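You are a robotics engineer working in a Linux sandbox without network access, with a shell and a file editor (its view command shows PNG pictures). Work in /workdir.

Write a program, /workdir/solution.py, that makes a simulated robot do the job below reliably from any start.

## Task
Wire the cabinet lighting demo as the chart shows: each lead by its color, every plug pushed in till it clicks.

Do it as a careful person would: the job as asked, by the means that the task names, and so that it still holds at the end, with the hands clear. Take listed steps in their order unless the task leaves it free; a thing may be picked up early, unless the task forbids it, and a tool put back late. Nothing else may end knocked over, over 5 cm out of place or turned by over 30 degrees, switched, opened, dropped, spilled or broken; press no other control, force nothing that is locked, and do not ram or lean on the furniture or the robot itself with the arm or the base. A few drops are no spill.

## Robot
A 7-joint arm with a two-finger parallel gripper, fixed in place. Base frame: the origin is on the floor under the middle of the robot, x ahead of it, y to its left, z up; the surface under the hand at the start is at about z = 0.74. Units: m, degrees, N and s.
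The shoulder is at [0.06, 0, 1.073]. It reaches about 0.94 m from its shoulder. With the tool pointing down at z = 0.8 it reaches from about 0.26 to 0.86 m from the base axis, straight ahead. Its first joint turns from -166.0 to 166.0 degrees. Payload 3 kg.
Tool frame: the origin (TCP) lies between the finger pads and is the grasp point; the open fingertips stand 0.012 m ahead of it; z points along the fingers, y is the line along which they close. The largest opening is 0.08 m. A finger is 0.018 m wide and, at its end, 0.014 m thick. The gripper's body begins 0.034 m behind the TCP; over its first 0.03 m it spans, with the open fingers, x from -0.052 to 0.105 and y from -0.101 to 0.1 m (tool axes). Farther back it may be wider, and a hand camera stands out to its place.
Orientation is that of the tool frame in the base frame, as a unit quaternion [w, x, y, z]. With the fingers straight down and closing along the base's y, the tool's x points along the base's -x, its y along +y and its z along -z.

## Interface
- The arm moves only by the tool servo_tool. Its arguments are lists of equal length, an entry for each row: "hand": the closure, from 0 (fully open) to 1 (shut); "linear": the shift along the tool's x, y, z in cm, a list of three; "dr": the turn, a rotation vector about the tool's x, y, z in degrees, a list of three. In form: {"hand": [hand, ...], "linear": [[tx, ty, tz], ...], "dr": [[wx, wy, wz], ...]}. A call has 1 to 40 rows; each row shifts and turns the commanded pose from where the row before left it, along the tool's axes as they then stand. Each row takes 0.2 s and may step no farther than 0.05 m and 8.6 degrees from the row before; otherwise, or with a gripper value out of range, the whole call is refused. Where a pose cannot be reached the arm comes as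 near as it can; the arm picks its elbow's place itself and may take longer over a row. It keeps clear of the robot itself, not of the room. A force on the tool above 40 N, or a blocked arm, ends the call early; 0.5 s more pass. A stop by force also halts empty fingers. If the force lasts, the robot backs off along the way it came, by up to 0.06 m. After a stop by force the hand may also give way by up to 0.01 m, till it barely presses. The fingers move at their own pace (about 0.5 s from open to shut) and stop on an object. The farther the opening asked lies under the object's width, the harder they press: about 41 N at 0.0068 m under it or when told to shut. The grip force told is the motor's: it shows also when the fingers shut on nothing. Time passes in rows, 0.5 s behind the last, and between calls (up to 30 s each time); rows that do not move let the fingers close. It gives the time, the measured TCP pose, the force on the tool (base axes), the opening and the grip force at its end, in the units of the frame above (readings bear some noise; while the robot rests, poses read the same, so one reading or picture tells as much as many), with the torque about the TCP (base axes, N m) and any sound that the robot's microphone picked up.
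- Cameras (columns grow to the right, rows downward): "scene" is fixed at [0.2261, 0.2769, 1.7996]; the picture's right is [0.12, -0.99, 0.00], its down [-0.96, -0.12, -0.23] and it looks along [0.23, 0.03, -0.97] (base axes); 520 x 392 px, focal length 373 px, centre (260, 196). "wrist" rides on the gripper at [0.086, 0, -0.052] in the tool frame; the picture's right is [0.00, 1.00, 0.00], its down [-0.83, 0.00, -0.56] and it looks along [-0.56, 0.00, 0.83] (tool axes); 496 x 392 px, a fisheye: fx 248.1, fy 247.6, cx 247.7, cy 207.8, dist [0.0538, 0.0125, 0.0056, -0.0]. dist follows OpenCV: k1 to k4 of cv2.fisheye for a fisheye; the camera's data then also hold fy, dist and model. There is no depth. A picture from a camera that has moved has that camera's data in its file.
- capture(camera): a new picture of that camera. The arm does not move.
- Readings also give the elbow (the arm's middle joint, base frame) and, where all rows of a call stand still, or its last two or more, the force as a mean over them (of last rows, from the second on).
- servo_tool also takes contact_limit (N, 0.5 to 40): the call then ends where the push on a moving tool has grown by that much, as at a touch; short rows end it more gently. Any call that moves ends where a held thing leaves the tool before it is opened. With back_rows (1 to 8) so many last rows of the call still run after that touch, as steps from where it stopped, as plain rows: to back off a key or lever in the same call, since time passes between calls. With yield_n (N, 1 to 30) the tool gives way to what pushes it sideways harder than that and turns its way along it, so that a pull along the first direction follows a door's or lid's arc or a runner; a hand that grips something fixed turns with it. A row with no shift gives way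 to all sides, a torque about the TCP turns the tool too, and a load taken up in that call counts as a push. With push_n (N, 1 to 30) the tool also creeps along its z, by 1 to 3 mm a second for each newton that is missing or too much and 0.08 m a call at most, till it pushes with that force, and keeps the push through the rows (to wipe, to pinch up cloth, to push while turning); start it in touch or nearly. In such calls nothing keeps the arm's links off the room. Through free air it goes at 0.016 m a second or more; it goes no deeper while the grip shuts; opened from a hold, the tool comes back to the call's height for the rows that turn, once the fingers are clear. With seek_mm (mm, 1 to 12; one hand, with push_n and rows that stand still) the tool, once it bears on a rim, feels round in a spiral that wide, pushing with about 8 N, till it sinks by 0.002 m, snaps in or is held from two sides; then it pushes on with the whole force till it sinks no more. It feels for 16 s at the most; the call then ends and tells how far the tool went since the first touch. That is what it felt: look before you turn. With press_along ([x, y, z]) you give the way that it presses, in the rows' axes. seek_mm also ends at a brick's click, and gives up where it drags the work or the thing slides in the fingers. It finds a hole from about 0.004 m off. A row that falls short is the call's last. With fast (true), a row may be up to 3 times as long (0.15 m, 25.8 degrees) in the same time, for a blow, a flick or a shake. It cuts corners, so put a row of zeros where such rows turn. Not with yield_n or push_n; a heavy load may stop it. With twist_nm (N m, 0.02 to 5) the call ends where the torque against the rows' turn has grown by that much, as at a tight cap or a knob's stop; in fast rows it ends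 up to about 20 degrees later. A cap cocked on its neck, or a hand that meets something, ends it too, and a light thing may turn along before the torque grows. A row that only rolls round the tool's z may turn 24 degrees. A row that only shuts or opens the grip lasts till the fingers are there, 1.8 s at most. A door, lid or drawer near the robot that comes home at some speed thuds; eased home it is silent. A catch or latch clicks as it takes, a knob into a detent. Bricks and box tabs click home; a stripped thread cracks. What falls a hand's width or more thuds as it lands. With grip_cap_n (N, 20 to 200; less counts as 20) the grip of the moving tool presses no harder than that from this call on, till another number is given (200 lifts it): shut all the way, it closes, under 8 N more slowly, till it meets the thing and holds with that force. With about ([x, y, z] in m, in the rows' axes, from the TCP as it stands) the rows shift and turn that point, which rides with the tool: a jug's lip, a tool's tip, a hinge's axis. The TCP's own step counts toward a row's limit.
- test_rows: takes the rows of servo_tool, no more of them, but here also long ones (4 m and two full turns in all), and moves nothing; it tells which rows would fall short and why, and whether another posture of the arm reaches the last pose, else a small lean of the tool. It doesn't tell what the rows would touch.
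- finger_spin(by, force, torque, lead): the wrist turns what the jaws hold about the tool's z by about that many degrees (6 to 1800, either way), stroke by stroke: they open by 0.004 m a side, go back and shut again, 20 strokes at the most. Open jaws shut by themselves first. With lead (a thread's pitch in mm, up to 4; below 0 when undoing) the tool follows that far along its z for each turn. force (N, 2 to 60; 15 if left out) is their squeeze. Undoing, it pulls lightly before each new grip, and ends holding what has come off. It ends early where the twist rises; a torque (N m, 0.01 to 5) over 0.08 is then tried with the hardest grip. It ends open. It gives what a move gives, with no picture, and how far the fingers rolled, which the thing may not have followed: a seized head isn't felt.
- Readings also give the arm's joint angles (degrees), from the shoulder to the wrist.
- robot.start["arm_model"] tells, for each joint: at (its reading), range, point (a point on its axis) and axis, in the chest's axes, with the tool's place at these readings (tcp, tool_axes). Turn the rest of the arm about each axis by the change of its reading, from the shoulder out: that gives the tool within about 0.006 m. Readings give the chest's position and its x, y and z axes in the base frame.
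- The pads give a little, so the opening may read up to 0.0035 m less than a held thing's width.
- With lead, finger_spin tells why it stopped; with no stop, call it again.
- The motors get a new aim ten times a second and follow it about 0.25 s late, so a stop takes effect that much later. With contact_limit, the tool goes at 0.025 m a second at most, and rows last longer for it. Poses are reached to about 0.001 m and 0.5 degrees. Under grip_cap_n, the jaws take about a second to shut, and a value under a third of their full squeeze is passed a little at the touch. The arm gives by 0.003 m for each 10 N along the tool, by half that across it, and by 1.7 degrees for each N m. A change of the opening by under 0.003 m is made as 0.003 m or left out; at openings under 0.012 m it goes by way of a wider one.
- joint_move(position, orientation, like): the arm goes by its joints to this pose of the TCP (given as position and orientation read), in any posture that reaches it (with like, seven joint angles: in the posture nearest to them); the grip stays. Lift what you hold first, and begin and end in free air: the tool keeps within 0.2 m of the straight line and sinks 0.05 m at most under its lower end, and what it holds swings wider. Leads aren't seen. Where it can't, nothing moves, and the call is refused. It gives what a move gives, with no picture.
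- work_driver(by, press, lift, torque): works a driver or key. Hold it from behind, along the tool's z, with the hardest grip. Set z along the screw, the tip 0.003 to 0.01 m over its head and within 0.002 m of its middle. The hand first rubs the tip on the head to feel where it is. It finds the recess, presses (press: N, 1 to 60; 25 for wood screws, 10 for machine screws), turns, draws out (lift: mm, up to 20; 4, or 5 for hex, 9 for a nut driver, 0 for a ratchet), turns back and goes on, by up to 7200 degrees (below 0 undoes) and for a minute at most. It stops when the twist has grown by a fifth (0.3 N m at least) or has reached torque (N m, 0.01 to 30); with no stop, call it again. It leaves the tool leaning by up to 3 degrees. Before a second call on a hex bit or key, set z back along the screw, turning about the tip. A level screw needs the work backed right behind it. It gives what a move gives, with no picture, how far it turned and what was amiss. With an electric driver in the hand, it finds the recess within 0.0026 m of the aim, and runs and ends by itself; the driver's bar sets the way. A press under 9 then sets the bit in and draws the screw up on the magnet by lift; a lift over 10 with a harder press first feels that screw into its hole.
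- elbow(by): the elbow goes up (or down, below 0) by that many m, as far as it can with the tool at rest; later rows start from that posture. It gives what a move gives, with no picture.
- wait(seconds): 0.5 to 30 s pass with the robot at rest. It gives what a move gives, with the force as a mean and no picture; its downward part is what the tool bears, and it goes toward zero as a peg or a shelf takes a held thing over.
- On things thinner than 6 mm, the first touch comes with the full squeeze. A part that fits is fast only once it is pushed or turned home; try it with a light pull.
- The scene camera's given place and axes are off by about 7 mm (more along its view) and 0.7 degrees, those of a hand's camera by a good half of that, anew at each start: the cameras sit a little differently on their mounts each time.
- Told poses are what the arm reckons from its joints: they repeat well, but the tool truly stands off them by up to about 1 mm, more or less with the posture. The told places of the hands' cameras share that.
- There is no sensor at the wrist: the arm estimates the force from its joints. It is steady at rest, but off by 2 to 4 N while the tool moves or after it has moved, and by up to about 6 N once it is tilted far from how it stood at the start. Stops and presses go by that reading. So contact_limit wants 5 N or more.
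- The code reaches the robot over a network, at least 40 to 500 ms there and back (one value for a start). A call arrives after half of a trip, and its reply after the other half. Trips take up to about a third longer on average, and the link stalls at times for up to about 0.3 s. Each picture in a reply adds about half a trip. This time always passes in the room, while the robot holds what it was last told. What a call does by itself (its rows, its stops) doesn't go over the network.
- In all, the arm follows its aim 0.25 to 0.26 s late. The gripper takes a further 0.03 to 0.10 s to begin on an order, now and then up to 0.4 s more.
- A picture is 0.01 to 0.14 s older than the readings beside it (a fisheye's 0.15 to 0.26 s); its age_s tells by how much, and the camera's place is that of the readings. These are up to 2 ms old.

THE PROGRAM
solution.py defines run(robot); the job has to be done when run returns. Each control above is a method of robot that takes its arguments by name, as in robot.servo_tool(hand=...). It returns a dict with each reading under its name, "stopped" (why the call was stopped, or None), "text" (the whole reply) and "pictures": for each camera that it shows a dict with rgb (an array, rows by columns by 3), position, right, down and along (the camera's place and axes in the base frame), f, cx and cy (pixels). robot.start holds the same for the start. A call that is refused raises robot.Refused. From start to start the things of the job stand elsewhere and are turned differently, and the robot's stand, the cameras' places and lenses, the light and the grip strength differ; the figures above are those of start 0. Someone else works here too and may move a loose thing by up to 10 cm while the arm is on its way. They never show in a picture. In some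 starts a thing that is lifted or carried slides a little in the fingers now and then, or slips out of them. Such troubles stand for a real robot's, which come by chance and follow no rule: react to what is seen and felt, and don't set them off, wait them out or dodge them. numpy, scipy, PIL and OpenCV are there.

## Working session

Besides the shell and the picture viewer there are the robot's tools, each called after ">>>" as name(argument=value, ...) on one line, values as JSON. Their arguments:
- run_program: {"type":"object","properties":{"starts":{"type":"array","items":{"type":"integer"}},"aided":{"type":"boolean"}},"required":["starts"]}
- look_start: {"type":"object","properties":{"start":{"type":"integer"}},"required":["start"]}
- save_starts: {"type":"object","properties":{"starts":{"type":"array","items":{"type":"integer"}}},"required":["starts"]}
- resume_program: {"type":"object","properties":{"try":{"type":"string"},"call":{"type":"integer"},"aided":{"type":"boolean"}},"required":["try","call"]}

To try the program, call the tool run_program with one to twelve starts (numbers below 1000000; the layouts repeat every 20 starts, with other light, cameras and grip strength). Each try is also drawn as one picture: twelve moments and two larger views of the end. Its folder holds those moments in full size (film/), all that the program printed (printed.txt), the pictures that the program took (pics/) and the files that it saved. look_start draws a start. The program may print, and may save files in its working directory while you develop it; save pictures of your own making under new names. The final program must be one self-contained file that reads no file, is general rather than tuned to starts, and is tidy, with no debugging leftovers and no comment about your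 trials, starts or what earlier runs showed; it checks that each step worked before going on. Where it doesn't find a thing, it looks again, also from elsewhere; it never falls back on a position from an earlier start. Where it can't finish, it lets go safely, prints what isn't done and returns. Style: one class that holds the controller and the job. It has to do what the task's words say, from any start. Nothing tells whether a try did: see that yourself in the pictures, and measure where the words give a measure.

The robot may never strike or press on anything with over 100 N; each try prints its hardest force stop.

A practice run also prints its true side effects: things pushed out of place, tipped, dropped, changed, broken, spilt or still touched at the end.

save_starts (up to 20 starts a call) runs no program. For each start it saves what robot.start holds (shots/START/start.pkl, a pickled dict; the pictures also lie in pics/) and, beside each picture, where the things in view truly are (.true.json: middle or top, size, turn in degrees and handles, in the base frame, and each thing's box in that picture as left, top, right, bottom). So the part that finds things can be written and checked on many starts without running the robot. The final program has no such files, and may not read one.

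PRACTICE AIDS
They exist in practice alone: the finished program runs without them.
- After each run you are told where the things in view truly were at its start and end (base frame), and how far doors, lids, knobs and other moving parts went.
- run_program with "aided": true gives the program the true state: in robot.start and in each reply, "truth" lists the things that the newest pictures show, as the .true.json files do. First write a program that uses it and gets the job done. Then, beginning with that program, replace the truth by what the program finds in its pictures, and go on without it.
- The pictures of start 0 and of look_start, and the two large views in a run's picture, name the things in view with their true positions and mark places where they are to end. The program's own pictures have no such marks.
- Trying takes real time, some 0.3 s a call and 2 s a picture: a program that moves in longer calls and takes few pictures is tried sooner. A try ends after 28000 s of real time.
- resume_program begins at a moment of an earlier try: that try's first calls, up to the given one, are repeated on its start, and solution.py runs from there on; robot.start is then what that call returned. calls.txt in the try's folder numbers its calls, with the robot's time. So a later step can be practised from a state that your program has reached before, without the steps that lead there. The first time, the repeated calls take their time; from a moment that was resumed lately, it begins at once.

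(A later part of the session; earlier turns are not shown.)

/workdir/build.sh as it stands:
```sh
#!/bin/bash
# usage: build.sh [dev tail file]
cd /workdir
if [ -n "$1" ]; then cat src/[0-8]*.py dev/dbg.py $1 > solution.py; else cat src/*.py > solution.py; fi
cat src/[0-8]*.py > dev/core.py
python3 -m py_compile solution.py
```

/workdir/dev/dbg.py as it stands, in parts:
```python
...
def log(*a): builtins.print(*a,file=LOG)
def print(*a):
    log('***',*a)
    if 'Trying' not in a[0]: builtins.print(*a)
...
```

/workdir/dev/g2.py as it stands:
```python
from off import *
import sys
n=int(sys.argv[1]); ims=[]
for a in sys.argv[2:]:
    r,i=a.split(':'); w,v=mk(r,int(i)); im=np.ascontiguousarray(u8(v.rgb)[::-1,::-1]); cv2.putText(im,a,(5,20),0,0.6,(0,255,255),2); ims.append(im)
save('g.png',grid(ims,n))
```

View /workdir/runs/039_start1219/film.png

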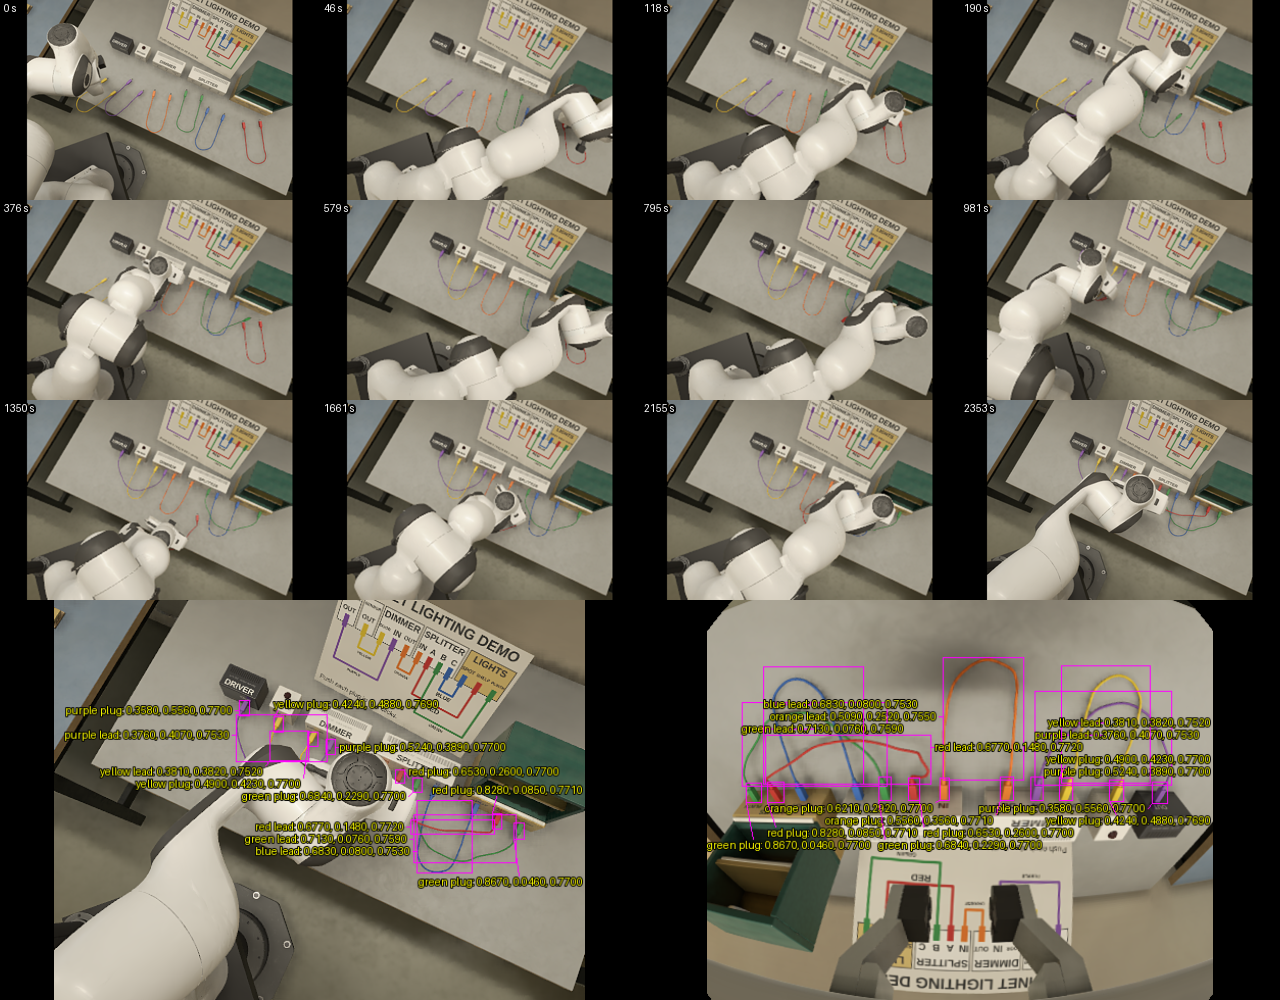

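```bash
cd /workdir; grep -n "" runs/039_start1219/log.txt | sed -n '/^[0-9]*:RED/,$p' | grep -v "shut\|tow snag" | cut -c1-150 | head -230; ls runs/039_start1219/v*.pkl | tail -1
```

```text
115:RED t576 v67 (0.749 -0.087 b30 f0.87 s0.86) (0.819 -0.048 b30 f0.92 s0.99)
116: take (0.749 -0.087 b30 f0.87 s0.86) v67 -> None cord 25 {} clut 1 tilt 15 back 5 sw 0 op 26
117: aside 0.665
118:  hover v68 [-0.2  0.3  0.1] [-0.  1. -1.] fit 0.66
120:  nose
121:RED t609 v69 (0.643 -0.110 b11 f0.92 s1.00) (0.814 -0.048 b-9 f0.91 s1.00)
122: take (0.814 -0.048 b-8 f0.87 s1.00) v70 -> 10 cord 13 {} clut 4 tilt 20 back 5 sw 0 op 26
123:  hover v71 [-0.1 -0.   0.4] [-1.  1. -0.] fit 0.87
125:  nose
126:  hold v72 d [-0.6  1.5  1.6] [ 0.1 -0.3 -0.5] fit 0.78 w 0.0112 F [ 3. -1.  0.]
127:  STOP t638 row 7: the force on the tool changed by as much as was aske w 0.0112 F [-0.6, -1.6, 0.2] [ 0.737 -0.029  0.04 ]
128:  seek [-0.1 -0.2  0.7] -> [-0.   9.4  0.7] 3.7s [  0. -12.   2.] OK
129: seat 10 v73 [-0.   0.7 -0.2] b-0 fit 0.88 rel -1.28
130:RED t651 v74 (0.641 -0.110 b13 f0.89 s0.99)
131: take (0.641 -0.110 b13 f0.89 s0.99) v74 -> 6 cord 40 {} clut 1 tilt 15 back 5 sw 0 op 26
132:  hover v75 [-0.1  0.5  0.2] [-1.  3. -1.] fit 0.77
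134:  hold v76 d [0.5 1.5 0.9] [-0.   3.  -0.2] fit 0.76 w 0.0112 F [ 2.  0. -1.]
135:  STOP t680 row 7: the force on the tool changed by as much as was aske w 0.0112 F [-1.3, -2.7, 0.5] [ 0.489 -0.029  0.039]
136:  seek [-0.2  1.1  0.4] -> [-0.2 10.6  0.2] 3.9s [  1. -12.   1.] OK
137: seat 6 v77 [0.2 0.3 0. ] b-0 fit 0.89 rel -0.93
138: seat 11 v78 None
139:GREEN t697 v79 (0.752 -0.054 b-45 f0.72 s0.90)
140: take (0.752 -0.053 b-44 f0.91 s1.00) v80 -> 11 cord 23 {} clut 116 tilt 20 back 13 sw 25 op 36
142:  hover v82 [ 0.  -0.4  0.7] [2. 4. 2.] fit 0.90
144:  hold v83 d [0.  1.3 0.3] [ 0.1  1.7 -0.5] fit 0.84 w 0.0112 F [ 0. -1.  3.]
145:  STOP t729 row 7: the force on the tool changed by as much as was aske w 0.0112 F [-0.4, -4.0, 0.8] [ 0.791 -0.035  0.039]
146:  seek [-0.3  0.5 -0.4] -> [-0.3 10.  -0.5] 3.9s [  0. -12.  -1.] OK
147:  HEARD t736 pop
148: seat 11 v84 [-0.1  0.4 -0.4] b0 fit 0.87 rel -1.01
149: seat 11 v85 [-0.1  0.3 -0.4] b0 fit 0.87 rel 0.08
150: seat 10 v86 None
151: seat 9 v87 [-0.   0.7 -0.3] b-0 fit 0.88 rel 0.22
152: seat 8 v88 [-0.   0.  -0.3] b-0 fit 0.85 rel -0.27
153: seat 7 v89 [ 0.   0.  -0.1] b0 fit 0.89 rel -0.06
154: seat 6 v90 [ 1.  -0.5 -0. ] b3 fit 0.88 rel 0.81
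155: seat 5 v91 [-0.  -0.3 -0.1] b1 fit 0.86 rel -0.15
156: seat 4 v92 [-0.1 -0.2 -0.1] b0 fit 0.85 rel -0.13
157: seat 3 v93 [ 0.  -0.6 -0.2] b-0 fit 0.88 rel 0.53
158: seat 2 v94 [ 0.  -0.3 -0.1] b-0 fit 0.86 rel -0.12
159:  HEARD t763 pop
160: seat 1 v95 [ 0.2 -0.1 -0.1] b1 fit 0.86 rel 0.23
161: seat 0 v96 [-0.2 -0.3 -0. ] b0 fit 0.88 rel 0.04
162: seat 0 v97 [-0.1 -0.4  0.1] b0 fit 0.88 rel 0.15
163: seat 1 v98 [ 0.2 -0.2 -0.1] b0 fit 0.86 rel 0.40
164: seat 2 v99 [-0.  -0.8  0.1] b-0 fit 0.85 rel 0.44
165: seat 3 v100 [ 0.1 -0.  -0.1] b-1 fit 0.89 rel -0.03
166: seat 4 v101 [-0.1  0.2 -0.1] b-1 fit 0.85 rel -0.33
167: seat 5 v102 [-0.5 -0.3 -0.2] b-1 fit 0.88 rel 0.03
168: seat 7 v103 [-0.1 -0.  -0.1] b-0 fit 0.65 rel 0.03
169: seat 8 v104 [ 0.1  0.1 -0.2] b0 fit 0.83 rel -0.05
170: seat 9 v105 [-0.2  0.6 -0.4] b-0 fit 0.84 rel 0.34
171: seat 11 v106 [-0.   0.3 -0.4] b0 fit 0.81 rel 0.15
172: seat 10 v107 None
173: seat 6 v108 None
174:scan (0, -0.13) v112 {'r': [[0.45, -0.13], [0.6, -0.14]], 'o': [], 'y': [], 'g': [], 'b': [], 'p': []}
175:under {'r': 'ob'}
176:RED t818 v113 (0.265 -0.173 b-171 f0.44 s0.72) (0.268 -0.138 b-123 f0.48 s0.78)
177: take (0.277 -0.139 b-139 f0.49 s0.91) v114 -> None cord 40 {} None
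179:  TOW
180:  STOP t830 row 10: the force on the tool changed by as much as was ask w 0.0241 F [0.6, -3.5, 3.2] [ 0.266 -0.067  0.019]
181:  STOP t836 row 10: the force on the tool changed by as much as was ask w 0.0323 F [-0.5, -2.1, 3.8] [ 0.266 -0.068  0.017]
182:*** Trying again: the fingers met something on their way down.
183: seat 10 v115 None
184: seat 6 v116 None
185:RED t853 v117 (0.261 -0.171 b165 f0.48 s0.79) (0.281 -0.140 b-126 f0.77 s0.94)
186: take (0.281 -0.140 b-126 f0.77 s0.94) v117 -> None cord 40 {} None
188:  TOW
189:  STOP t862 row 10: the force on the tool changed by as much as was ask w 0.0241 F [1.0, -1.2, 3.9] [ 0.182 -0.077  0.018]
190:  STOP t869 row 10: the force on the tool changed by as much as was ask w 0.0323 F [-0.4, -1.1, 3.3] [ 0.182 -0.078  0.017]
191:*** Trying again: the fingers met something on their way down.
192: seat 10 v118 None
193: seat 6 v119 None
194:RED t888 v120 (0.261 -0.171 b164 f0.50 s0.82) (0.280 -0.139 b-123 f0.53 s0.93)
195: take (0.280 -0.139 b-123 f0.53 s0.93) v120 -> None cord 40 {} None
197:  TOW
198:  STOP t897 row 9: the force on the tool changed by as much as was aske w 0.0241 F [1.4, -1.1, 3.6] [ 0.187 -0.08   0.017]
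199:  STOP t904 row 10: the force on the tool changed by as much as was ask w 0.032 F [0.9, -1.4, 1.0] [ 0.187 -0.08   0.017]
200:*** Trying again: the fingers met something on their way down.
201: seat 10 v121 None
202: seat 6 v122 None
203:RED t924 v123 (0.261 -0.171 b163 f0.49 s0.83) (0.280 -0.139 b-118 f0.61 s0.95)
204: take (0.280 -0.139 b-118 f0.61 s0.95) v123 -> None cord 40 {} None
206:  TOW
207:  STOP t932 row 10: the force on the tool changed by as much as was ask w 0.0241 F [2.1, -2.4, 3.1] [ 0.259 -0.073  0.017]
208:  STOP t939 row 10: the force on the tool changed by as much as was ask w 0.0323 F [2.6, -1.2, 1.9] [ 0.259 -0.074  0.017]
209:*** Trying again: the fingers met something on their way down.
210: seat 10 v124 None
211: seat 6 v125 None
212:RED t958 v126 (0.264 -0.165 b161 f0.88 s0.82) (0.278 -0.139 b-116 f0.40 s0.95)
213: take (0.278 -0.139 b-116 f0.40 s0.95) v126 -> None cord 40 {} None
215:  TOW
216:  STOP t968 row 10: the force on the tool changed by as much as was ask w 0.0241 F [2.8, -2.3, 2.2] [ 0.257 -0.074  0.017]
218:  STOP t972 row 6: the force on the tool changed by as much as was aske w 0.0034 F [7.6, -1.6, -0.7] [ 0.242 -0.074  0.019]
219:RED t979 v127 (0.257 -0.143 b-124 f0.59 s0.89) (0.265 -0.171 b-47 f0.86 s0.96)
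220: take (0.265 -0.171 b-47 f0.86 s0.96) v127 -> None cord 40 {} clut 15 tilt 15 back 13 sw 0 op 26
221: aside 0.457
222:  hover v128 [ 0.4  0.6 -1.7] [ 1.  1. -0.] fit 0.55
224:RED t1017 v129 (0.292 -0.119 b-5 f0.91 s1.00) (0.476 -0.157 b-3 f0.89 s1.00)
225: take (0.292 -0.119 b-13 f0.38 s1.00) v130 -> None cord 40 {'orange': 80} clut 12 tilt 15 back 9 sw 0 op 26
227:  TOW
229:RED t1045 v131 (0.372 -0.228 b6 f0.52 s1.00) (0.479 -0.156 b25 f0.91 s1.00)
230: take (0.479 -0.156 b26 f0.88 s1.00) v132 -> None cord 39 {} clut 2 tilt 15 back 13 sw 0 op 26
231: aside 0.558
232:  hover v133 [ 0.1  0.2 -0.3] [ 0.  1. -1.] fit 0.86
234:RED t1077 v134 (0.375 -0.224 b14 f0.88 s1.00) (0.549 -0.121 b2 f0.92 s1.00)
235: take (0.375 -0.223 b22 f0.39 s1.00) v135 -> 6 cord 40 {} clut 3 tilt 15 back 5 sw 0 op 26
236:  hover v136 [-1.1  0.4  3. ] [10.  1. -1.] fit 0.36
238:  hold v137 d [ 1.7  1.5 -3.6] [ 0.1 -7.1 -0.3] fit 0.62 w 0.0112 F [1. 1. 2.]
239:  STOP t1112 row 7: the force on the tool changed by as much as was aske w 0.0112 F [-2.3, -2.2, 4.6] [ 0.49  -0.03   0.045]
240:  seek [ 0.1 -1.1  1.4] -> [0.2 2.8 1.1] 7.8s [  3. -11.   0.] NO SNAP
241:  STOP t1122 row 9: the force on the tool changed by as much as was aske w 0.0112 F [0.7, -4.4, 0.8] [ 0.49  -0.025  0.047]
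242:  push [0.2 2.8 1.1] -> [0.2 2.7 1.1] 2.4s [ 4. -3.  1.] NO SNAP
243:  hold v138 d [ 1.3 -0.  -0.7] [ 0.2 -5.7 -0.6] fit 0.71 w 0.0112 F [ 3. -2. -1.]
244:  seek [ 0.3 -5.  -0.3] -> [0.4 2.8 2. ] 9.8s [ 2. -9.  2.] NO SNAP
245:  STOP t1141 row 9: the force on the tool changed by as much as was aske w 0.0112 F [1.3, -4.4, 1.3] [ 0.49  -0.024  0.049]
246:  push [0.4 2.8 2. ] -> [0.4 2.8 2. ] 2.4s [ 4. -2.  1.] NO SNAP
247:  hold v139 d [ 1.1 -0.1 -0.6] [ 0.  -4.1  0.1] fit 0.72 w 0.0112 F [ 0. -0.  2.]
248:*** Trying again: the red plug sits too askew in the fingers.
249:  STOP t1150 row 8: the force on the tool changed by as much as was aske w 0.0112 F [0.2, -0.9, 3.5] [ 0.49  -0.1    0.022]
250: seat 10 v140 None
251: seat 6 v141 None
252:RED t1165 v142 (0.492 -0.100 b-36 f0.84 s1.00) (0.555 -0.116 b11 f0.90 s1.00)
253: take (0.492 -0.101 b-41 f0.46 s1.00) v143 -> 6 cord 40 {} clut 0 tilt 15 back 5 sw 0 op 26
254:  hover v144 [-0.4  0.   1.4] [-17.  -1.   6.] fit 0.70
256:*** Trying again: the fingers did not get the red plug by its sides.
257: seat 10 v145 None
258: seat 6 v146 None
259:RED t1194 v147 (0.490 -0.100 b-39 f0.51 s1.00) (0.555 -0.116 b11 f0.89 s1.00)
260: take (0.490 -0.100 b-39 f0.51 s1.00) v147 -> 6 cord 40 {} clut 40 tilt 15 back 5 sw 0 op 26
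262:  hover v148 [-0.1  0.   0.7] [-16.  -2.   3.] fit 0.61
264:*** Trying again: the fingers did not get the red plug by its sides.
265: seat 10 v149 None
266: seat 6 v150 None
267:RED t1220 v151 (0.489 -0.100 b-39 f0.53 s1.00) (0.555 -0.116 b12 f0.89 s1.00)
268: take (0.489 -0.100 b-39 f0.53 s1.00) v151 -> 6 cord 40 {} clut 80 tilt 15 back 5 sw 0 op 26
270:  TOW
271:  STOP t1229 row 11: the force on the tool changed by as much as was ask w 0.0163 F [2.8, -2.2, 2.9] [ 0.423 -0.114  0.014]
273:  STOP t1237 row 21: the force on the tool changed by as much as was ask w 0.002 F [5.2, 0.3, 1.3] [ 0.355 -0.18   0.017]
274:RED t1243 v152 (0.415 -0.163 b-25 f0.42 s0.94) (0.552 -0.117 b1 f0.91 s1.00)
275: take (0.414 -0.162 b-29 f0.48 s0.88) v153 -> 6 cord 40 {} clut 126 tilt 15 back 5 sw 0 op 26
277:  TOW
279:RED t1270 v154 (0.440 -0.254 b-12 f0.52 s1.00) (0.536 -0.148 b22 f0.89 s1.00)
280: take (0.441 -0.253 b-24 f0.41 s1.00) v155 -> 6 cord 30 {} clut 9 tilt 15 back 5 sw 0 op 26
281:  hover v156 [-1.2  0.6  3.5] [-3.  4. 13.] fit 0.48
283:*** Trying again: the fingers did not get the red plug by its sides.
284: seat 10 v157 None
285: seat 6 v158 None
286:RED t1301 v159 (0.439 -0.251 b-14 f0.51 s0.99) (0.536 -0.148 b21 f0.92 s1.00)
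287: take (0.439 -0.251 b-22 f0.39 s0.99) v160 -> 6 cord 31 {} clut 49 tilt 15 back 5 sw 0 op 26
289:  hover v162 [-1.3  0.9  3.5] [-3.  4. 13.] fit 0.43
291:*** Trying again: the fingers did not get the red plug by its sides.
292: seat 10 v163 None
293: seat 6 v164 None
294:RED t1333 v165 (0.436 -0.250 b-10 f0.39 s1.00) (0.536 -0.148 b21 f0.92 s1.00)
295: take (0.436 -0.250 b-20 f0.41 s1.00) v166 -> 6 cord 30 {} clut 88 tilt 15 back 5 sw 0 op 26
297:  hover v168 [-1.4  0.7  3.7] [-3.  5. 13.] fit 0.46
299:*** Trying again: the fingers did not get the red plug by its sides.
300: seat 10 v169 None
301: seat 6 v170 None
302:RED t1366 v171 (0.434 -0.250 b-8 f0.51 s1.00) (0.536 -0.148 b21 f0.92 s1.00)
303: take (0.434 -0.250 b-18 f0.39 s1.00) v172 -> 6 cord 4 {} clut 135 tilt 15 back 5 sw 0 op 26
305:  hover v174 [-1.9  1.   4.1] [-2.  3. 14.] fit 0.49
307:*** Trying again: the fingers did not get the red plug by its sides.
308: seat 10 v175 None
309: seat 6 v176 None
310:RED t1398 v177 (0.432 -0.250 b-6 f0.54 s1.00) (0.536 -0.148 b21 f0.92 s1.00)
311: take (0.431 -0.250 b-16 f0.38 s1.00) v178 -> 6 cord 4 {} clut 138 tilt 15 back 13 sw 0 op 26
313:  hover v180 [-2.   0.6  4.3] [-3.  4. 12.] fit 0.49
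315:  hold v181 d [ 1.1  1.5 -4.9] [-0.  -9.2 -0.1] fit 0.74 w 0.0109 F [ 0. -1.  1.]
316:  STOP t1437 row 7: the force on the tool changed by as much as was aske w 0.0109 F [0.9, -1.5, 0.4] [ 0.489 -0.035  0.049]
317:  seek [-0.2 -0.3  0.5] -> [-0.3  3.3  0.9] 7.9s [  3. -11.   1.] NO SNAP
318:  STOP t1448 row 11: the force on the tool changed by as much as was ask w 0.0109 F [-2.4, -3.9, -0.2] [ 0.489 -0.03   0.052]
319:  push [-0.3  3.3  0.9] -> [-0.4  3.3  0.7] 2.8s [ 1. -4. -0.] NO SNAP
320:  hold v182 d [ 0.7 -0.2 -0.5] [ -0.  -10.5  -0. ] fit 0.72 w 0.0109 F [ 3. -1.  2.]
321:*** Trying again: the red plug sits too askew in the fingers.
322:  STOP t1457 row 8: the force on the tool changed by as much as was aske w 0.0109 F [2.9, -2.0, 3.6] [ 0.49  -0.099  0.024]
323: seat 10 v183 None
324: seat 6 v184 None
325:RED t1470 v185 (0.492 -0.097 b-39 f0.92 s0.99) (0.553 -0.135 b3 f0.92 s1.00)
326: take (0.492 -0.098 b-43 f0.47 s1.00) v186 -> 6 cord 40 {'orange': 80} clut 0 tilt 15 back 5 sw 0 op 26
328:  hover v187 [0.  0.4 0.4] [-15.  -2.   5.] fit 0.73
330:  hold v188 d [-1.   1.4 -1.4] [ 0.  -6.4 -0.3] fit 0.72 w 0.0112 F [4. 0. 1.]
331:  STOP t1499 row 7: the force on the tool changed by as much as was aske w 0.0112 F [3.3, -1.7, 2.4] [ 0.49  -0.027  0.042]
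332:  seek [ 0.2 -0.7  0.9] -> [-0.1  4.   1.4] 6.8s [  3. -12.   1.] NO SNAP
333:  STOP t1508 row 9: the force on the tool changed by as much as was aske w 0.0112 F [-0.7, -3.7, 0.3] [ 0.489 -0.022  0.044]
334:  push [-0.1  4.   1.4] -> [-0.   4.   1.2] 2.4s [ 2. -3.  0.] NO SNAP
335:  hold v189 d [0.2 0.1 0.1] [ 0.1 -1.   0.1] fit 0.72 w 0.0112 F [2. 1. 2.]
336:  seek [ 0.  -4.1 -0.3] -> [-0.4  4.2  1.3] 8.1s [  4. -12.   2.] NO SNAP
337:  STOP t1524 row 9: the force on the tool changed by as much as was aske w 0.0112 F [-1.1, -4.9, 3.2] [ 0.489 -0.022  0.044]
338:  push [-0.4  4.2  1.3] -> [-0.4  4.2  1.3] 2.4s [ 3. -4.  3.] NO SNAP
339:  hold v190 d [-0.4  0.2  0.1] [ 0.  -1.8 -0.2] fit 0.69 w 0.0112 F [3. 1. 1.]
340:  seek [-0.9 -4.3 -0.1] -> [-0.3  3.5  1.8] 7.3s [ 5. -9.  1.] NO SNAP
341:  STOP t1540 row 9: the force on the tool changed by as much as was aske w 0.0112 F [1.8, -3.3, -0.4] [ 0.489 -0.022  0.044]
342:  push [-0.3  3.5  1.8] -> [-0.3  3.5  1.7] 2.4s [ 4. -1. -0.] NO SNAP
343:*** Trying again: the red plug did not click in splitter A.
344:  STOP t1548 row 8: the force on the tool changed by as much as was aske w 0.0112 F [-0.2, -2.3, 3.6] [ 0.489 -0.1    0.019]
345: seat 10 v191 None
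346: seat 6 v192 None
347:RED t1564 v193 (0.490 -0.104 b-40 f0.58 s1.00) (0.557 -0.132 b4 f0.89 s1.00)
348: take (0.490 -0.104 b-40 f0.58 s1.00) v193 -> 6 cord 40 {'orange': 80} clut 0 tilt 15 back 5 sw 0 op 26
350:  hover v194 [-0.1 -0.2  0.8] [-16.  -2.   2.] fit 0.58
352:  hold v195 d [-0.1  1.3 -1.6] [ 0.1 -6.9 -0. ] fit 0.76 w 0.0112 F [ 1. -2.  3.]
353:  STOP t1589 row 6: the force on the tool changed by as much as was aske w 0.0112 F [1.3, -1.7, 2.4] [ 0.489 -0.027  0.044]
354:  seek [ 0.  -0.1  1.5] -> [-0.1  3.7  1.4] 8.9s [  0. -11.   3.] NO SNAP
355:  STOP t1601 row 9: the force on the tool changed by as much as was aske w 0.0112 F [-0.2, -2.3, 2.0] [ 0.49  -0.022  0.045]
356:  push [-0.1  3.7  1.4] -> [-0.1  3.8  1.3] 2.4s [ 1. -2.  2.] NO SNAP
357:  hold v196 d [-0.1  0.1 -0.3] [ 0.2 -1.7 -0.6] fit 0.74 w 0.0112 F [ 2. -1.  2.]
358:  seek [ 0.2 -3.8  0.1] -> [-0.   3.6  1.3] 7.0s [ 2. -9.  3.] NO SNAP
359:  STOP t1616 row 9: the force on the tool changed by as much as was aske w 0.0112 F [-0.7, -1.8, 1.0] [ 0.489 -0.022  0.045]
360:  push [-0.   3.6  1.3] -> [0.  3.6 1.2] 2.4s [ 1. -2.  1.] NO SNAP
361:  hold v197 d [0.2 0.2 0.1] [ 0.1 -1.5 -0.2] fit 0.73 w 0.0112 F [ 1. -2.  2.]
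362:  seek [ 0.4 -4.3 -0.5] -> [-0.2  3.5  1.8] 7.2s [  3. -10.   4.] NO SNAP
363:  STOP t1632 row 9: the force on the tool changed by as much as was aske w 0.0112 F [1.1, -4.6, 0.4] [ 0.489 -0.023  0.045]
364:  push [-0.2  3.5  1.8] -> [-0.   3.5  1.7] 2.5s [ 4. -2.  0.] NO SNAP
365:*** Trying again: the red plug did not click in splitter A.
366:  STOP t1639 row 8: the force on the tool changed by as much as was aske w 0.0112 F [2.3, -3.6, 2.5] [ 0.489 -0.1    0.02 ]
367: seat 10 v198 None
368: seat 6 v199 None
369:RED t1653 v200 (0.489 -0.104 b-39 f0.47 s1.00) (0.562 -0.129 b4 f0.89 s1.00)
370: take (0.489 -0.104 b-39 f0.47 s1.00) v200 -> 6 cord 40 {'orange': 76} clut 0 tilt 15 back 5 sw 0 op 26
372:  hover v201 [-0.4 -0.3  1.7] [-7.  3.  6.] fit 0.40
374:  hold v202 d [ 0.9  1.7 -2.3] [ 0.2 -6.2 -0.2] fit 0.74 w 0.0112 F [ 0. -2.  2.]
375:  STOP t1679 row 7: the force on the tool changed by as much as was aske w 0.0112 F [-0.3, -3.1, 4.8] [ 0.49  -0.028  0.044]
376:  seek [-0.   0.5  1. ] -> [0.1 4.4 0.7] 14.5s [  2. -11.   2.] NO SNAP
377:  STOP t1696 row 9: the force on the tool changed by as much as was aske w 0.0112 F [0.1, -3.0, -0.7] [ 0.489 -0.024  0.046]
378:  push [0.1 4.4 0.7] -> [-0.   4.4  0.8] 2.4s [ 2. -2. -1.] NO SNAP
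379:  hold v203 d [ 0.5  0.1 -0.5] [ 0.1 -4.  -0.1] fit 0.69 w 0.0112 F [ 2. -0. -1.]
380:  seek [-0.5 -4.1  0.2] -> [-0.3  4.   1. ] 8.0s [  3. -10.  -0.] NO SNAP
381:  STOP t1712 row 9: the force on the tool changed by as much as was aske w 0.0112 F [-1.1, -3.8, 1.0] [ 0.49  -0.024  0.047]
382:  push [-0.3  4.   1. ] -> [-0.3  3.9  1. ] 2.5s [ 2. -3.  1.] NO SNAP
runs/039_start1219/v289.pkl
```

```bash
cd /workdir; grep -n "" runs/039_start1219/log.txt | sed -n '383,600p' | grep -v "shut\|tow snag\|STOP\| seat " | cut -c1-150 | head -110; cd dev; python3 g2.py 3 039_start1219:80 039_start1219:83 039_start1219:84 039_start1219:193 039_start1219:194 039_start1219:195 039_start1219:76 039_start1219:197 039_start1219:289
```

```text
383:  hold v204 d [ 0.1 -0.2 -0.6] [ 0.  -3.5 -0.2] fit 0.70 w 0.0112 F [ 3. -0.  1.]
384:  seek [ 0.4 -4.6  0.1] -> [0.2 3.  1.9] 6.5s [ 3. -8.  1.] NO SNAP
386:  push [0.2 3.  1.9] -> [0.2 2.9 1.9] 2.4s [ 2. -3.  4.] NO SNAP
387:*** Trying again: the red plug did not click in splitter A.
391:RED t1750 v207 (0.490 -0.101 b-39 f0.47 s0.99) (0.566 -0.126 b3 f0.89 s1.00)
392: take (0.490 -0.101 b-39 f0.47 s0.99) v207 -> 6 cord 40 {'orange': 80} clut 0 tilt 15 back 5 sw 0 op 26
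394:  hover v208 [-0.1  0.   0.9] [-16.  -2.   3.] fit 0.62
396:*** Trying again: the fingers did not get the red plug by its sides.
399:RED t1777 v211 (0.489 -0.101 b-37 f0.56 s0.99) (0.566 -0.126 b3 f0.89 s1.00)
400: take (0.489 -0.101 b-37 f0.56 s0.99) v211 -> 6 cord 40 {} clut 40 tilt 15 back 5 sw 0 op 26
402:  hover v212 [-0.2 -0.3  1.1] [-15.  -2.   1.] fit 0.57
404:  hold v213 d [-0.7  1.4 -1. ] [-0.2 -5.5  0.3] fit 0.75 w 0.0112 F [ 0. -0.  3.]
406:  seek [-0.  -0.4 -0. ] -> [-0.4  4.2  1. ] 8.4s [  2. -11.   0.] NO SNAP
408:  push [-0.4  4.2  1. ] -> [-0.4  4.2  1. ] 2.4s [ 1. -4. -0.] NO SNAP
409:  hold v214 d [0.1 0.2 0.2] [-0.  -0.5  0.1] fit 0.78 w 0.0112 F [ 1. -1.  1.]
410:  seek [-0.2 -4.1 -0.3] -> [-0.7  4.5  0.8] 8.4s [  3. -13.  -1.] NO SNAP
412:  push [-0.7  4.5  0.8] -> [-0.7  4.6  0.8] 2.5s [ 2. -4. -0.] NO SNAP
413:  hold v215 d [-0.2  0.  -0.4] [ 0.  -0.9  0.3] fit 0.73 w 0.0112 F [ 1.  1. -1.]
414:  seek [ 0.2 -4.9 -0.2] -> [-0.6  4.2  0.8] 9.0s [  1. -11.   1.] NO SNAP
416:  push [-0.6  4.2  0.8] -> [-0.6  4.2  0.8] 2.5s [ 2. -2. -0.] NO SNAP
417:*** Trying again: the red plug did not click in splitter A.
421:RED t1871 v218 (0.490 -0.100 b-34 f0.49 s1.00) (0.568 -0.125 b6 f0.90 s1.00)
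422: take (0.490 -0.100 b-34 f0.49 s1.00) v218 -> 6 cord 40 {'orange': 80} clut 40 tilt 15 back 5 sw 0 op 26
424:  TOW
427:RED t1898 v219 (0.486 -0.219 b-11 f0.54 s1.00) (0.544 -0.212 b33 f0.88 s0.99)
428: take (0.487 -0.219 b-21 f0.39 s1.00) v220 -> 6 cord 36 {} clut 5 tilt 15 back 5 sw 0 op 26
429:  hover v221 [-1.2  0.7  3.3] [-4.  3. 13.] fit 0.49
431:*** Trying again: the fingers did not get the red plug by its sides.
434:RED t1926 v224 (0.485 -0.219 b-17 f0.46 s0.99) (0.544 -0.212 b34 f0.89 s1.00)
435: take (0.485 -0.219 b-17 f0.46 s0.99) v224 -> 6 cord 35 {} clut 40 tilt 15 back 5 sw 0 op 26
437:  hover v225 [-0.7  0.2  2.4] [-4.  2.  9.] fit 0.38
439:*** Trying again: the fingers did not get the red plug by its sides.
442:RED t1953 v228 (0.483 -0.219 b-18 f0.44 s1.00) (0.544 -0.212 b34 f0.89 s1.00)
443: take (0.483 -0.219 b-18 f0.44 s1.00) v228 -> 6 cord 36 {} clut 81 tilt 15 back 5 sw 0 op 26
445:  hover v229 [-0.7  0.1  3. ] [-4.  4. 11.] fit 0.43
447:*** Trying again: the fingers did not get the red plug by its sides.
450:RED t1979 v232 (0.482 -0.219 b-17 f0.46 s1.00) (0.544 -0.212 b34 f0.90 s1.00)
451: take (0.482 -0.219 b-17 f0.46 s1.00) v232 -> 6 cord 36 {} clut 121 tilt 15 back 5 sw 0 op 26
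453:  hover v233 [-0.7  0.1  2.6] [-6.  2. 10.] fit 0.35
455:*** Trying again: the fingers did not get the red plug by its sides.
458:RED t2006 v236 (0.480 -0.218 b-16 f0.46 s1.00) (0.544 -0.212 b34 f0.89 s1.00)
459: take (0.480 -0.218 b-16 f0.46 s1.00) v236 -> 6 cord 36 {} clut 161 tilt 15 back 5 sw 0 op 26
461:  hover v237 [-0.8  0.   3.1] [-4.  5. 11.] fit 0.44
463:*** Trying again: the fingers did not get the red plug by its sides.
466:RED t2032 v240 (0.479 -0.218 b-14 f0.42 s1.00) (0.544 -0.212 b34 f0.89 s1.00)
467: take (0.479 -0.218 b-14 f0.42 s1.00) v240 -> 6 cord 36 {} clut 160 tilt 15 back 13 sw 0 op 26
469:  hover v241 [-0.8 -0.2  2.8] [-5.  4.  8.] fit 0.40
471:*** Trying again: the fingers did not get the red plug by its sides.
474:RED t2059 v244 (0.478 -0.218 b-15 f0.46 s1.00) (0.544 -0.212 b34 f0.90 s1.00)
475: take (0.478 -0.218 b-15 f0.46 s1.00) v244 -> 6 cord 4 {} clut 200 tilt 15 back 2 sw 0 op 26
477:  TOW
479:RED t2086 v246 (0.417 -0.201 b-5 f0.77 s0.94) (0.543 -0.214 b18 f0.89 s1.00)
480: take (0.417 -0.201 b-15 f0.39 s0.92) v247 -> 6 cord 40 {} clut 22 tilt 15 back 13 sw 0 op 26
481:  hover v248 [-1.4  1.3  2.7] [-5.  1. 14.] fit 0.48
483:  nose
484:  hold v249 d [ 0.8  1.2 -3.2] [ 0.  -7.8  0. ] fit 0.72 w 0.0109 F [1. 0. 2.]
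486:  seek [0.2 0.5 0.6] -> [0.  4.1 0.9] 10.8s [  3. -11.   1.] NO SNAP
488:  push [0.  4.1 0.9] -> [0.1 4.2 0.1] 2.4s [ 2. -5.  3.] NO SNAP
489:  hold v250 d [ 0.6  0.1 -0.4] [ 0.  -7.2 -0.2] fit 0.70 w 0.0109 F [1. 0. 1.]
490:*** Trying again: the red plug sits too askew in the fingers.
494:RED t2161 v253 (0.491 -0.094 b-36 f0.89 s0.99) (0.556 -0.206 b-39 f0.89 s1.00)
495: take (0.491 -0.095 b-41 f0.46 s1.00) v254 -> 6 cord 40 {} clut 0 tilt 15 back 5 sw 0 op 26
496:  hover v255 [-0.1  0.3  0.6] [-15.  -2.   5.] fit 0.75
498:  hold v256 d [-0.2  1.2 -0. ] [-0.1 -0.8 -0.5] fit 0.72 w 0.0112 F [ 3. -2.  3.]
501:  push [-0.1  2.5 -0.4] -> [ 0.1  9.9 -0.4] 4.6s [ 2. -3. -1.] OK
503:RED t2203 v258 (0.556 -0.206 b-39 f0.88 s1.00)
504: take (0.556 -0.206 b-39 f0.88 s1.00) v258 -> 10 cord 40 {} clut 0 tilt 20 back 5 sw 0 op 26
505:  hover v259 [ 0.5  0.4 -0.8] [-2. -1. -0.] fit 0.83
507:  hold v260 d [0.7 1.6 0.8] [-0.1 -1.3 -0.2] fit 0.73 w 0.0112 F [ 2. -1.  0.]
509:  seek [-0.4  1.5  0.4] -> [-0.2  9.8  0.4] 3.2s [  1. -12.   4.] OK
524: take (0.164 -0.016 b-0 f0.86 s0.00) v274 -> 1 cord 33 {} clut 60 tilt 15 back 5 sw 0 op 26
527:  push [ 1.   8.3 -0.2] -> [ 1.1  9.  -0.1] 2.7s [ 3. -5.  2.] NO SNAP
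530: take (0.257 -0.017 b-2 f0.88 s0.00) v276 -> 2 cord 33 {} clut 64 tilt 15 back 5 sw 0 op 26
533:  push [1.  6.8 0.1] -> [0.9 9.  0.2] 3.4s [ 3. -1.  2.] NO SNAP
547:*** All twelve plugs clicked in as the chart shows and are still home.
548:real 2450 cpu 56
```

View /workdir/dev/g.png

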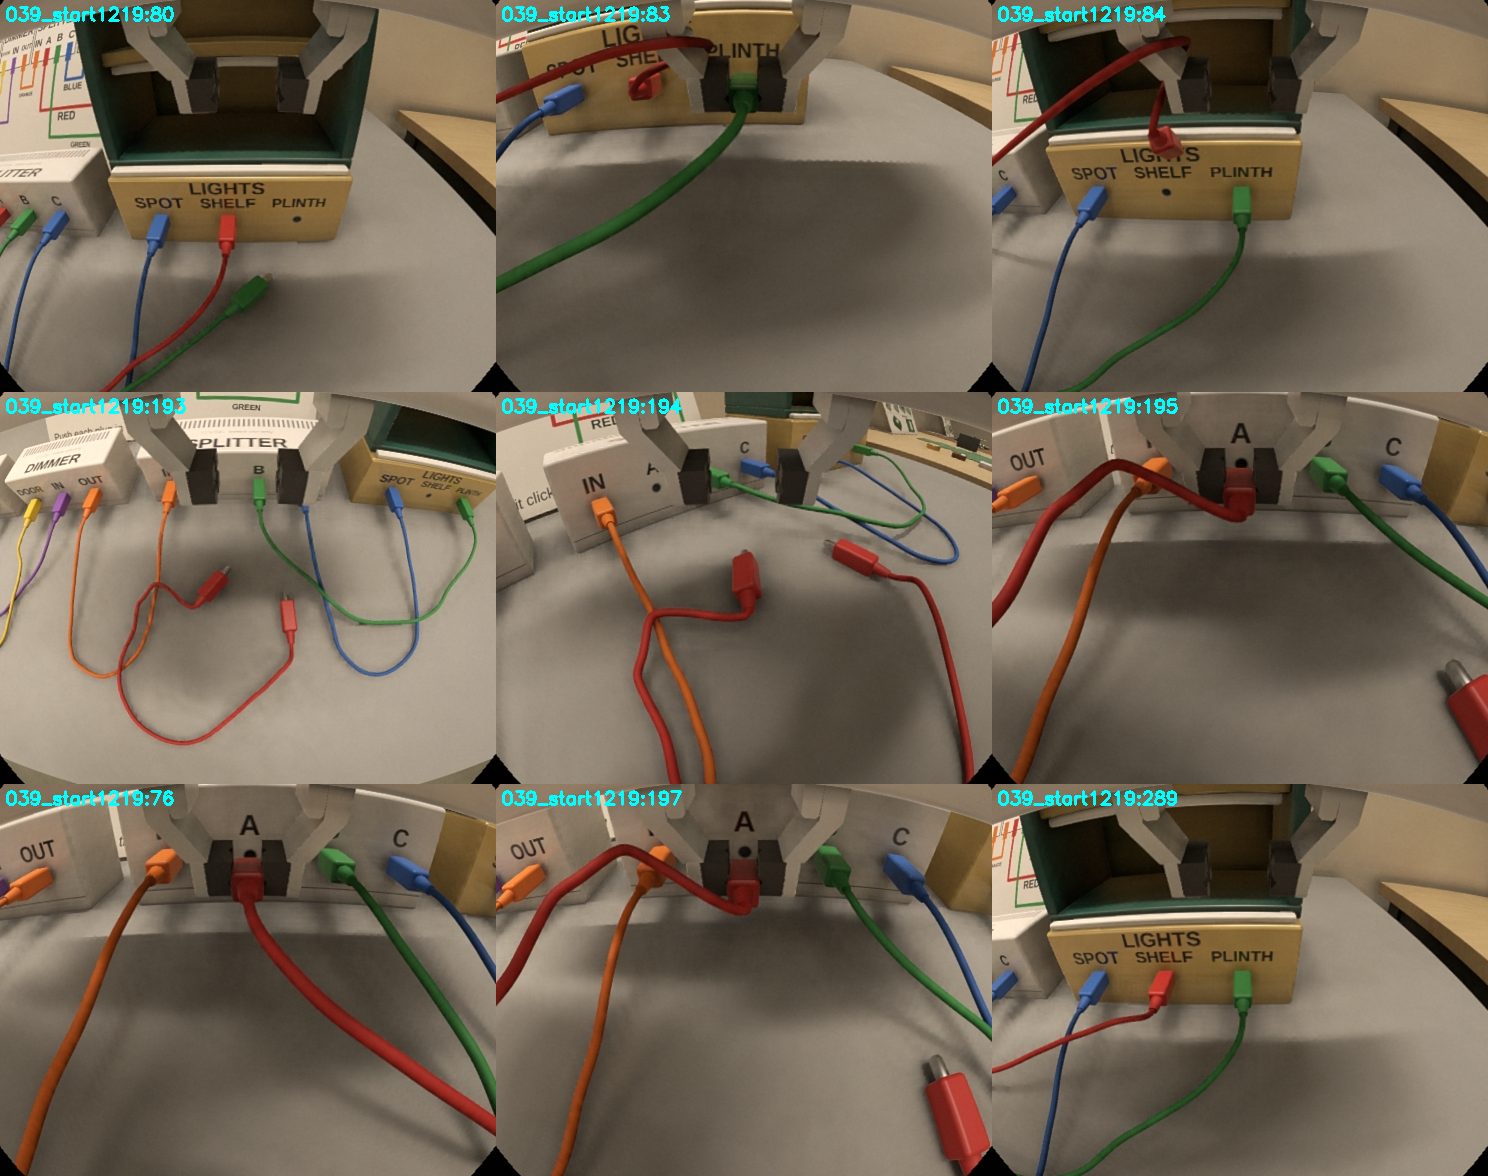

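```bash
cd /workdir; sed -n 96,143p runs/039_start1219/log.txt | cut -c1-160; python3 - <<'E'
import glob,re
for b in ('023','024','036','037','039'):
    out=[]
    for f in sorted(glob.glob(f'/workdir/runs/{b}_*/log.txt')):
        L=open(f).read().split('\n'); last=[]
        for i,l in enumerate(L):
            if re.match(r'^[A-Z]+ t',l): last=[]
            m=re.search(r'take \((\S+) (\S+) b(\S+) .*v(\d+) -> .* clut (\d+)',l)
            if m: last.append((int(m[5]),m[4],m[2]))
            if l.startswith('  hover') and last and min(last)[0]>45: out.append((f.split('/')[-2][9:],*min(last)))
    print(b,out)
E
grep -c pop runs/0{22,23,24,36,37,39}*/log.txt | grep -v ":0"
```

```text
*** Trying again: dropped on purpose.
 seat 1 v56 None
 seat 2 v57 None
YELLOW t498 v58 (0.166 -0.057 b-11 f0.88 s0.99) (0.235 -0.090 b-2 f0.90 s1.00)
 take (0.235 -0.090 b-2 f0.88 s1.00) v59 -> 2 cord 40 {} clut 0 tilt 15 back 5 sw 0 op 26
  hover v60 [-0.   0.8 -0.1] [0. 1. 0.] fit 0.52
  shut w11.2 h15.5
  hold v61 d [0.4 1.4 0.5] [-0.   0.  -0.4] fit 0.78 w 0.0112 F [ 4. -1.  3.]
  STOP t530 row 17: the force on the tool changed by as much as was ask w 0.0112 F [-1.2, -4.4, -0.4] [ 0.259 -0.019  0.04 ]
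  push [-0.3  2.9  0.3] -> [-0.4  9.6  0.4] 4.2s [ 2. -4. -0.] OK
 seat 2 v62 [-0.  -0.5 -0. ] b-0 fit 0.86 rel -0.14
YELLOW t538 v63 (0.165 -0.056 b-11 f0.88 s1.00)
 take (0.165 -0.056 b-11 f0.88 s1.00) v63 -> 1 cord 40 {} clut 0 tilt 15 back 5 sw 0 op 26
  hover v64 [ 0.5  0.4 -1. ] [-4. -1. -0.] fit 0.83
  shut w11.2 h16.4
  hold v65 d [0.1 1.6 2.2] [ 0.   2.3 -0.2] fit 0.82 w 0.0112 F [ 3. -1.  3.]
  STOP t560 row 8: the force on the tool changed by as much as was aske w 0.0112 F [0.3, -4.8, 1.2] [ 0.166 -0.03   0.039]
  seek [-0.4  1.   0.2] -> [-0.3 10.2  0.2] 3.9s [  4. -13.   2.] OK
 seat 1 v66 [ 0.2  0.2 -0.1] b0 fit 0.86 rel -0.77
RED t576 v67 (0.749 -0.087 b30 f0.87 s0.86) (0.819 -0.048 b30 f0.92 s0.99)
 take (0.749 -0.087 b30 f0.87 s0.86) v67 -> None cord 25 {} clut 1 tilt 15 back 5 sw 0 op 26
 aside 0.665
  hover v68 [-0.2  0.3  0.1] [-0.  1. -1.] fit 0.66
  shut w11.2 h15.6
  nose
RED t609 v69 (0.643 -0.110 b11 f0.92 s1.00) (0.814 -0.048 b-9 f0.91 s1.00)
 take (0.814 -0.048 b-8 f0.87 s1.00) v70 -> 10 cord 13 {} clut 4 tilt 20 back 5 sw 0 op 26
  hover v71 [-0.1 -0.   0.4] [-1.  1. -0.] fit 0.87
  shut w11.2 h16.5
  nose
  hold v72 d [-0.6  1.5  1.6] [ 0.1 -0.3 -0.5] fit 0.78 w 0.0112 F [ 3. -1.  0.]
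  STOP t638 row 7: the force on the tool changed by as much as was aske w 0.0112 F [-0.6, -1.6, 0.2] [ 0.737 -0.029  0.04 ]
  seek [-0.1 -0.2  0.7] -> [-0.   9.4  0.7] 3.7s [  0. -12.   2.] OK
 seat 10 v73 [-0.   0.7 -0.2] b-0 fit 0.88 rel -1.28
RED t651 v74 (0.641 -0.110 b13 f0.89 s0.99)
 take (0.641 -0.110 b13 f0.89 s0.99) v74 -> 6 cord 40 {} clut 1 tilt 15 back 5 sw 0 op 26
  hover v75 [-0.1  0.5  0.2] [-1.  3. -1.] fit 0.77
  shut w11.2 h16.2
  hold v76 d [0.5 1.5 0.9] [-0.   3.  -0.2] fit 0.76 w 0.0112 F [ 2.  0. -1.]
  STOP t680 row 7: the force on the tool changed by as much as was aske w 0.0112 F [-1.3, -2.7, 0.5] [ 0.489 -0.029  0.039]
  seek [-0.2  1.1  0.4] -> [-0.2 10.6  0.2] 3.9s [  1. -12.   1.] OK
 seat 6 v77 [0.2 0.3 0. ] b-0 fit 0.89 rel -0.93
 seat 11 v78 None
GREEN t697 v79 (0.752 -0.054 b-45 f0.72 s0.90)
 take (0.752 -0.053 b-44 f0.91 s1.00) v80 -> 11 cord 23 {} clut 116 tilt 20 back 13 sw 25 op 36
 tow snag 0.000 ('48.5 op16', array([ 0.646, -0.174,  0.013]), array([-0.15 ,  0.008,  0.003]), array([ 0.644, -0.101,  0.006]))
  hover v82 [ 0.  -0.4  0.7] [2. 4. 2.] fit 0.90
  shut w11.2 h16.1
023 [('210', 97, '48', '-0.145')]
024 []
036 [('1139', 57, '54', '-0.208'), ('1166', 114, '36', '-0.063'), ('1179', 67, '54', '-0.209')]
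037 [('1016', 149, '58', '-0.045'), ('1016', 46, '74', '-0.174')]
039 [('1202', 98, '81', '-0.060'), ('1207', 306, '36', '-0.198'), ('1214', 111, '87', '-0.041'), ('1219', 116, '80', '-0.053'), ('1219', 49, '160', '-0.251'), ('1219', 88, '166', '-0.250'), ('1219', 135, '172', '-0.250'), ('1219', 138, '178', '-0.250'), ('1219', 81, '228', '-0.219'), ('1219', 121, '232', '-0.219'), ('1219', 161, '236', '-0.218'), ('1219', 160, '240', '-0.218')]
runs/037_start1016/log.txt:1
runs/039_start1219/log.txt:2
```

```bash
cd /workdir; ./build.sh; grep -n "log(\|Dbg\|pickle\|open(\|truth" solution.py; wc -l solution.py; awk 'length>120' solution.py | wc -l; python3 -m pyflakes solution.py 2>&1 | head; cp solution.py dev/final_040.py; md5sum solution.py
```

```text
413:        grey, guesses = np.log(grey + 10), []
1261 solution.py
0
python3.13: No module named pyflakes
7168763a7c1b8e92aed254eef81b0fe4  solution.py
```

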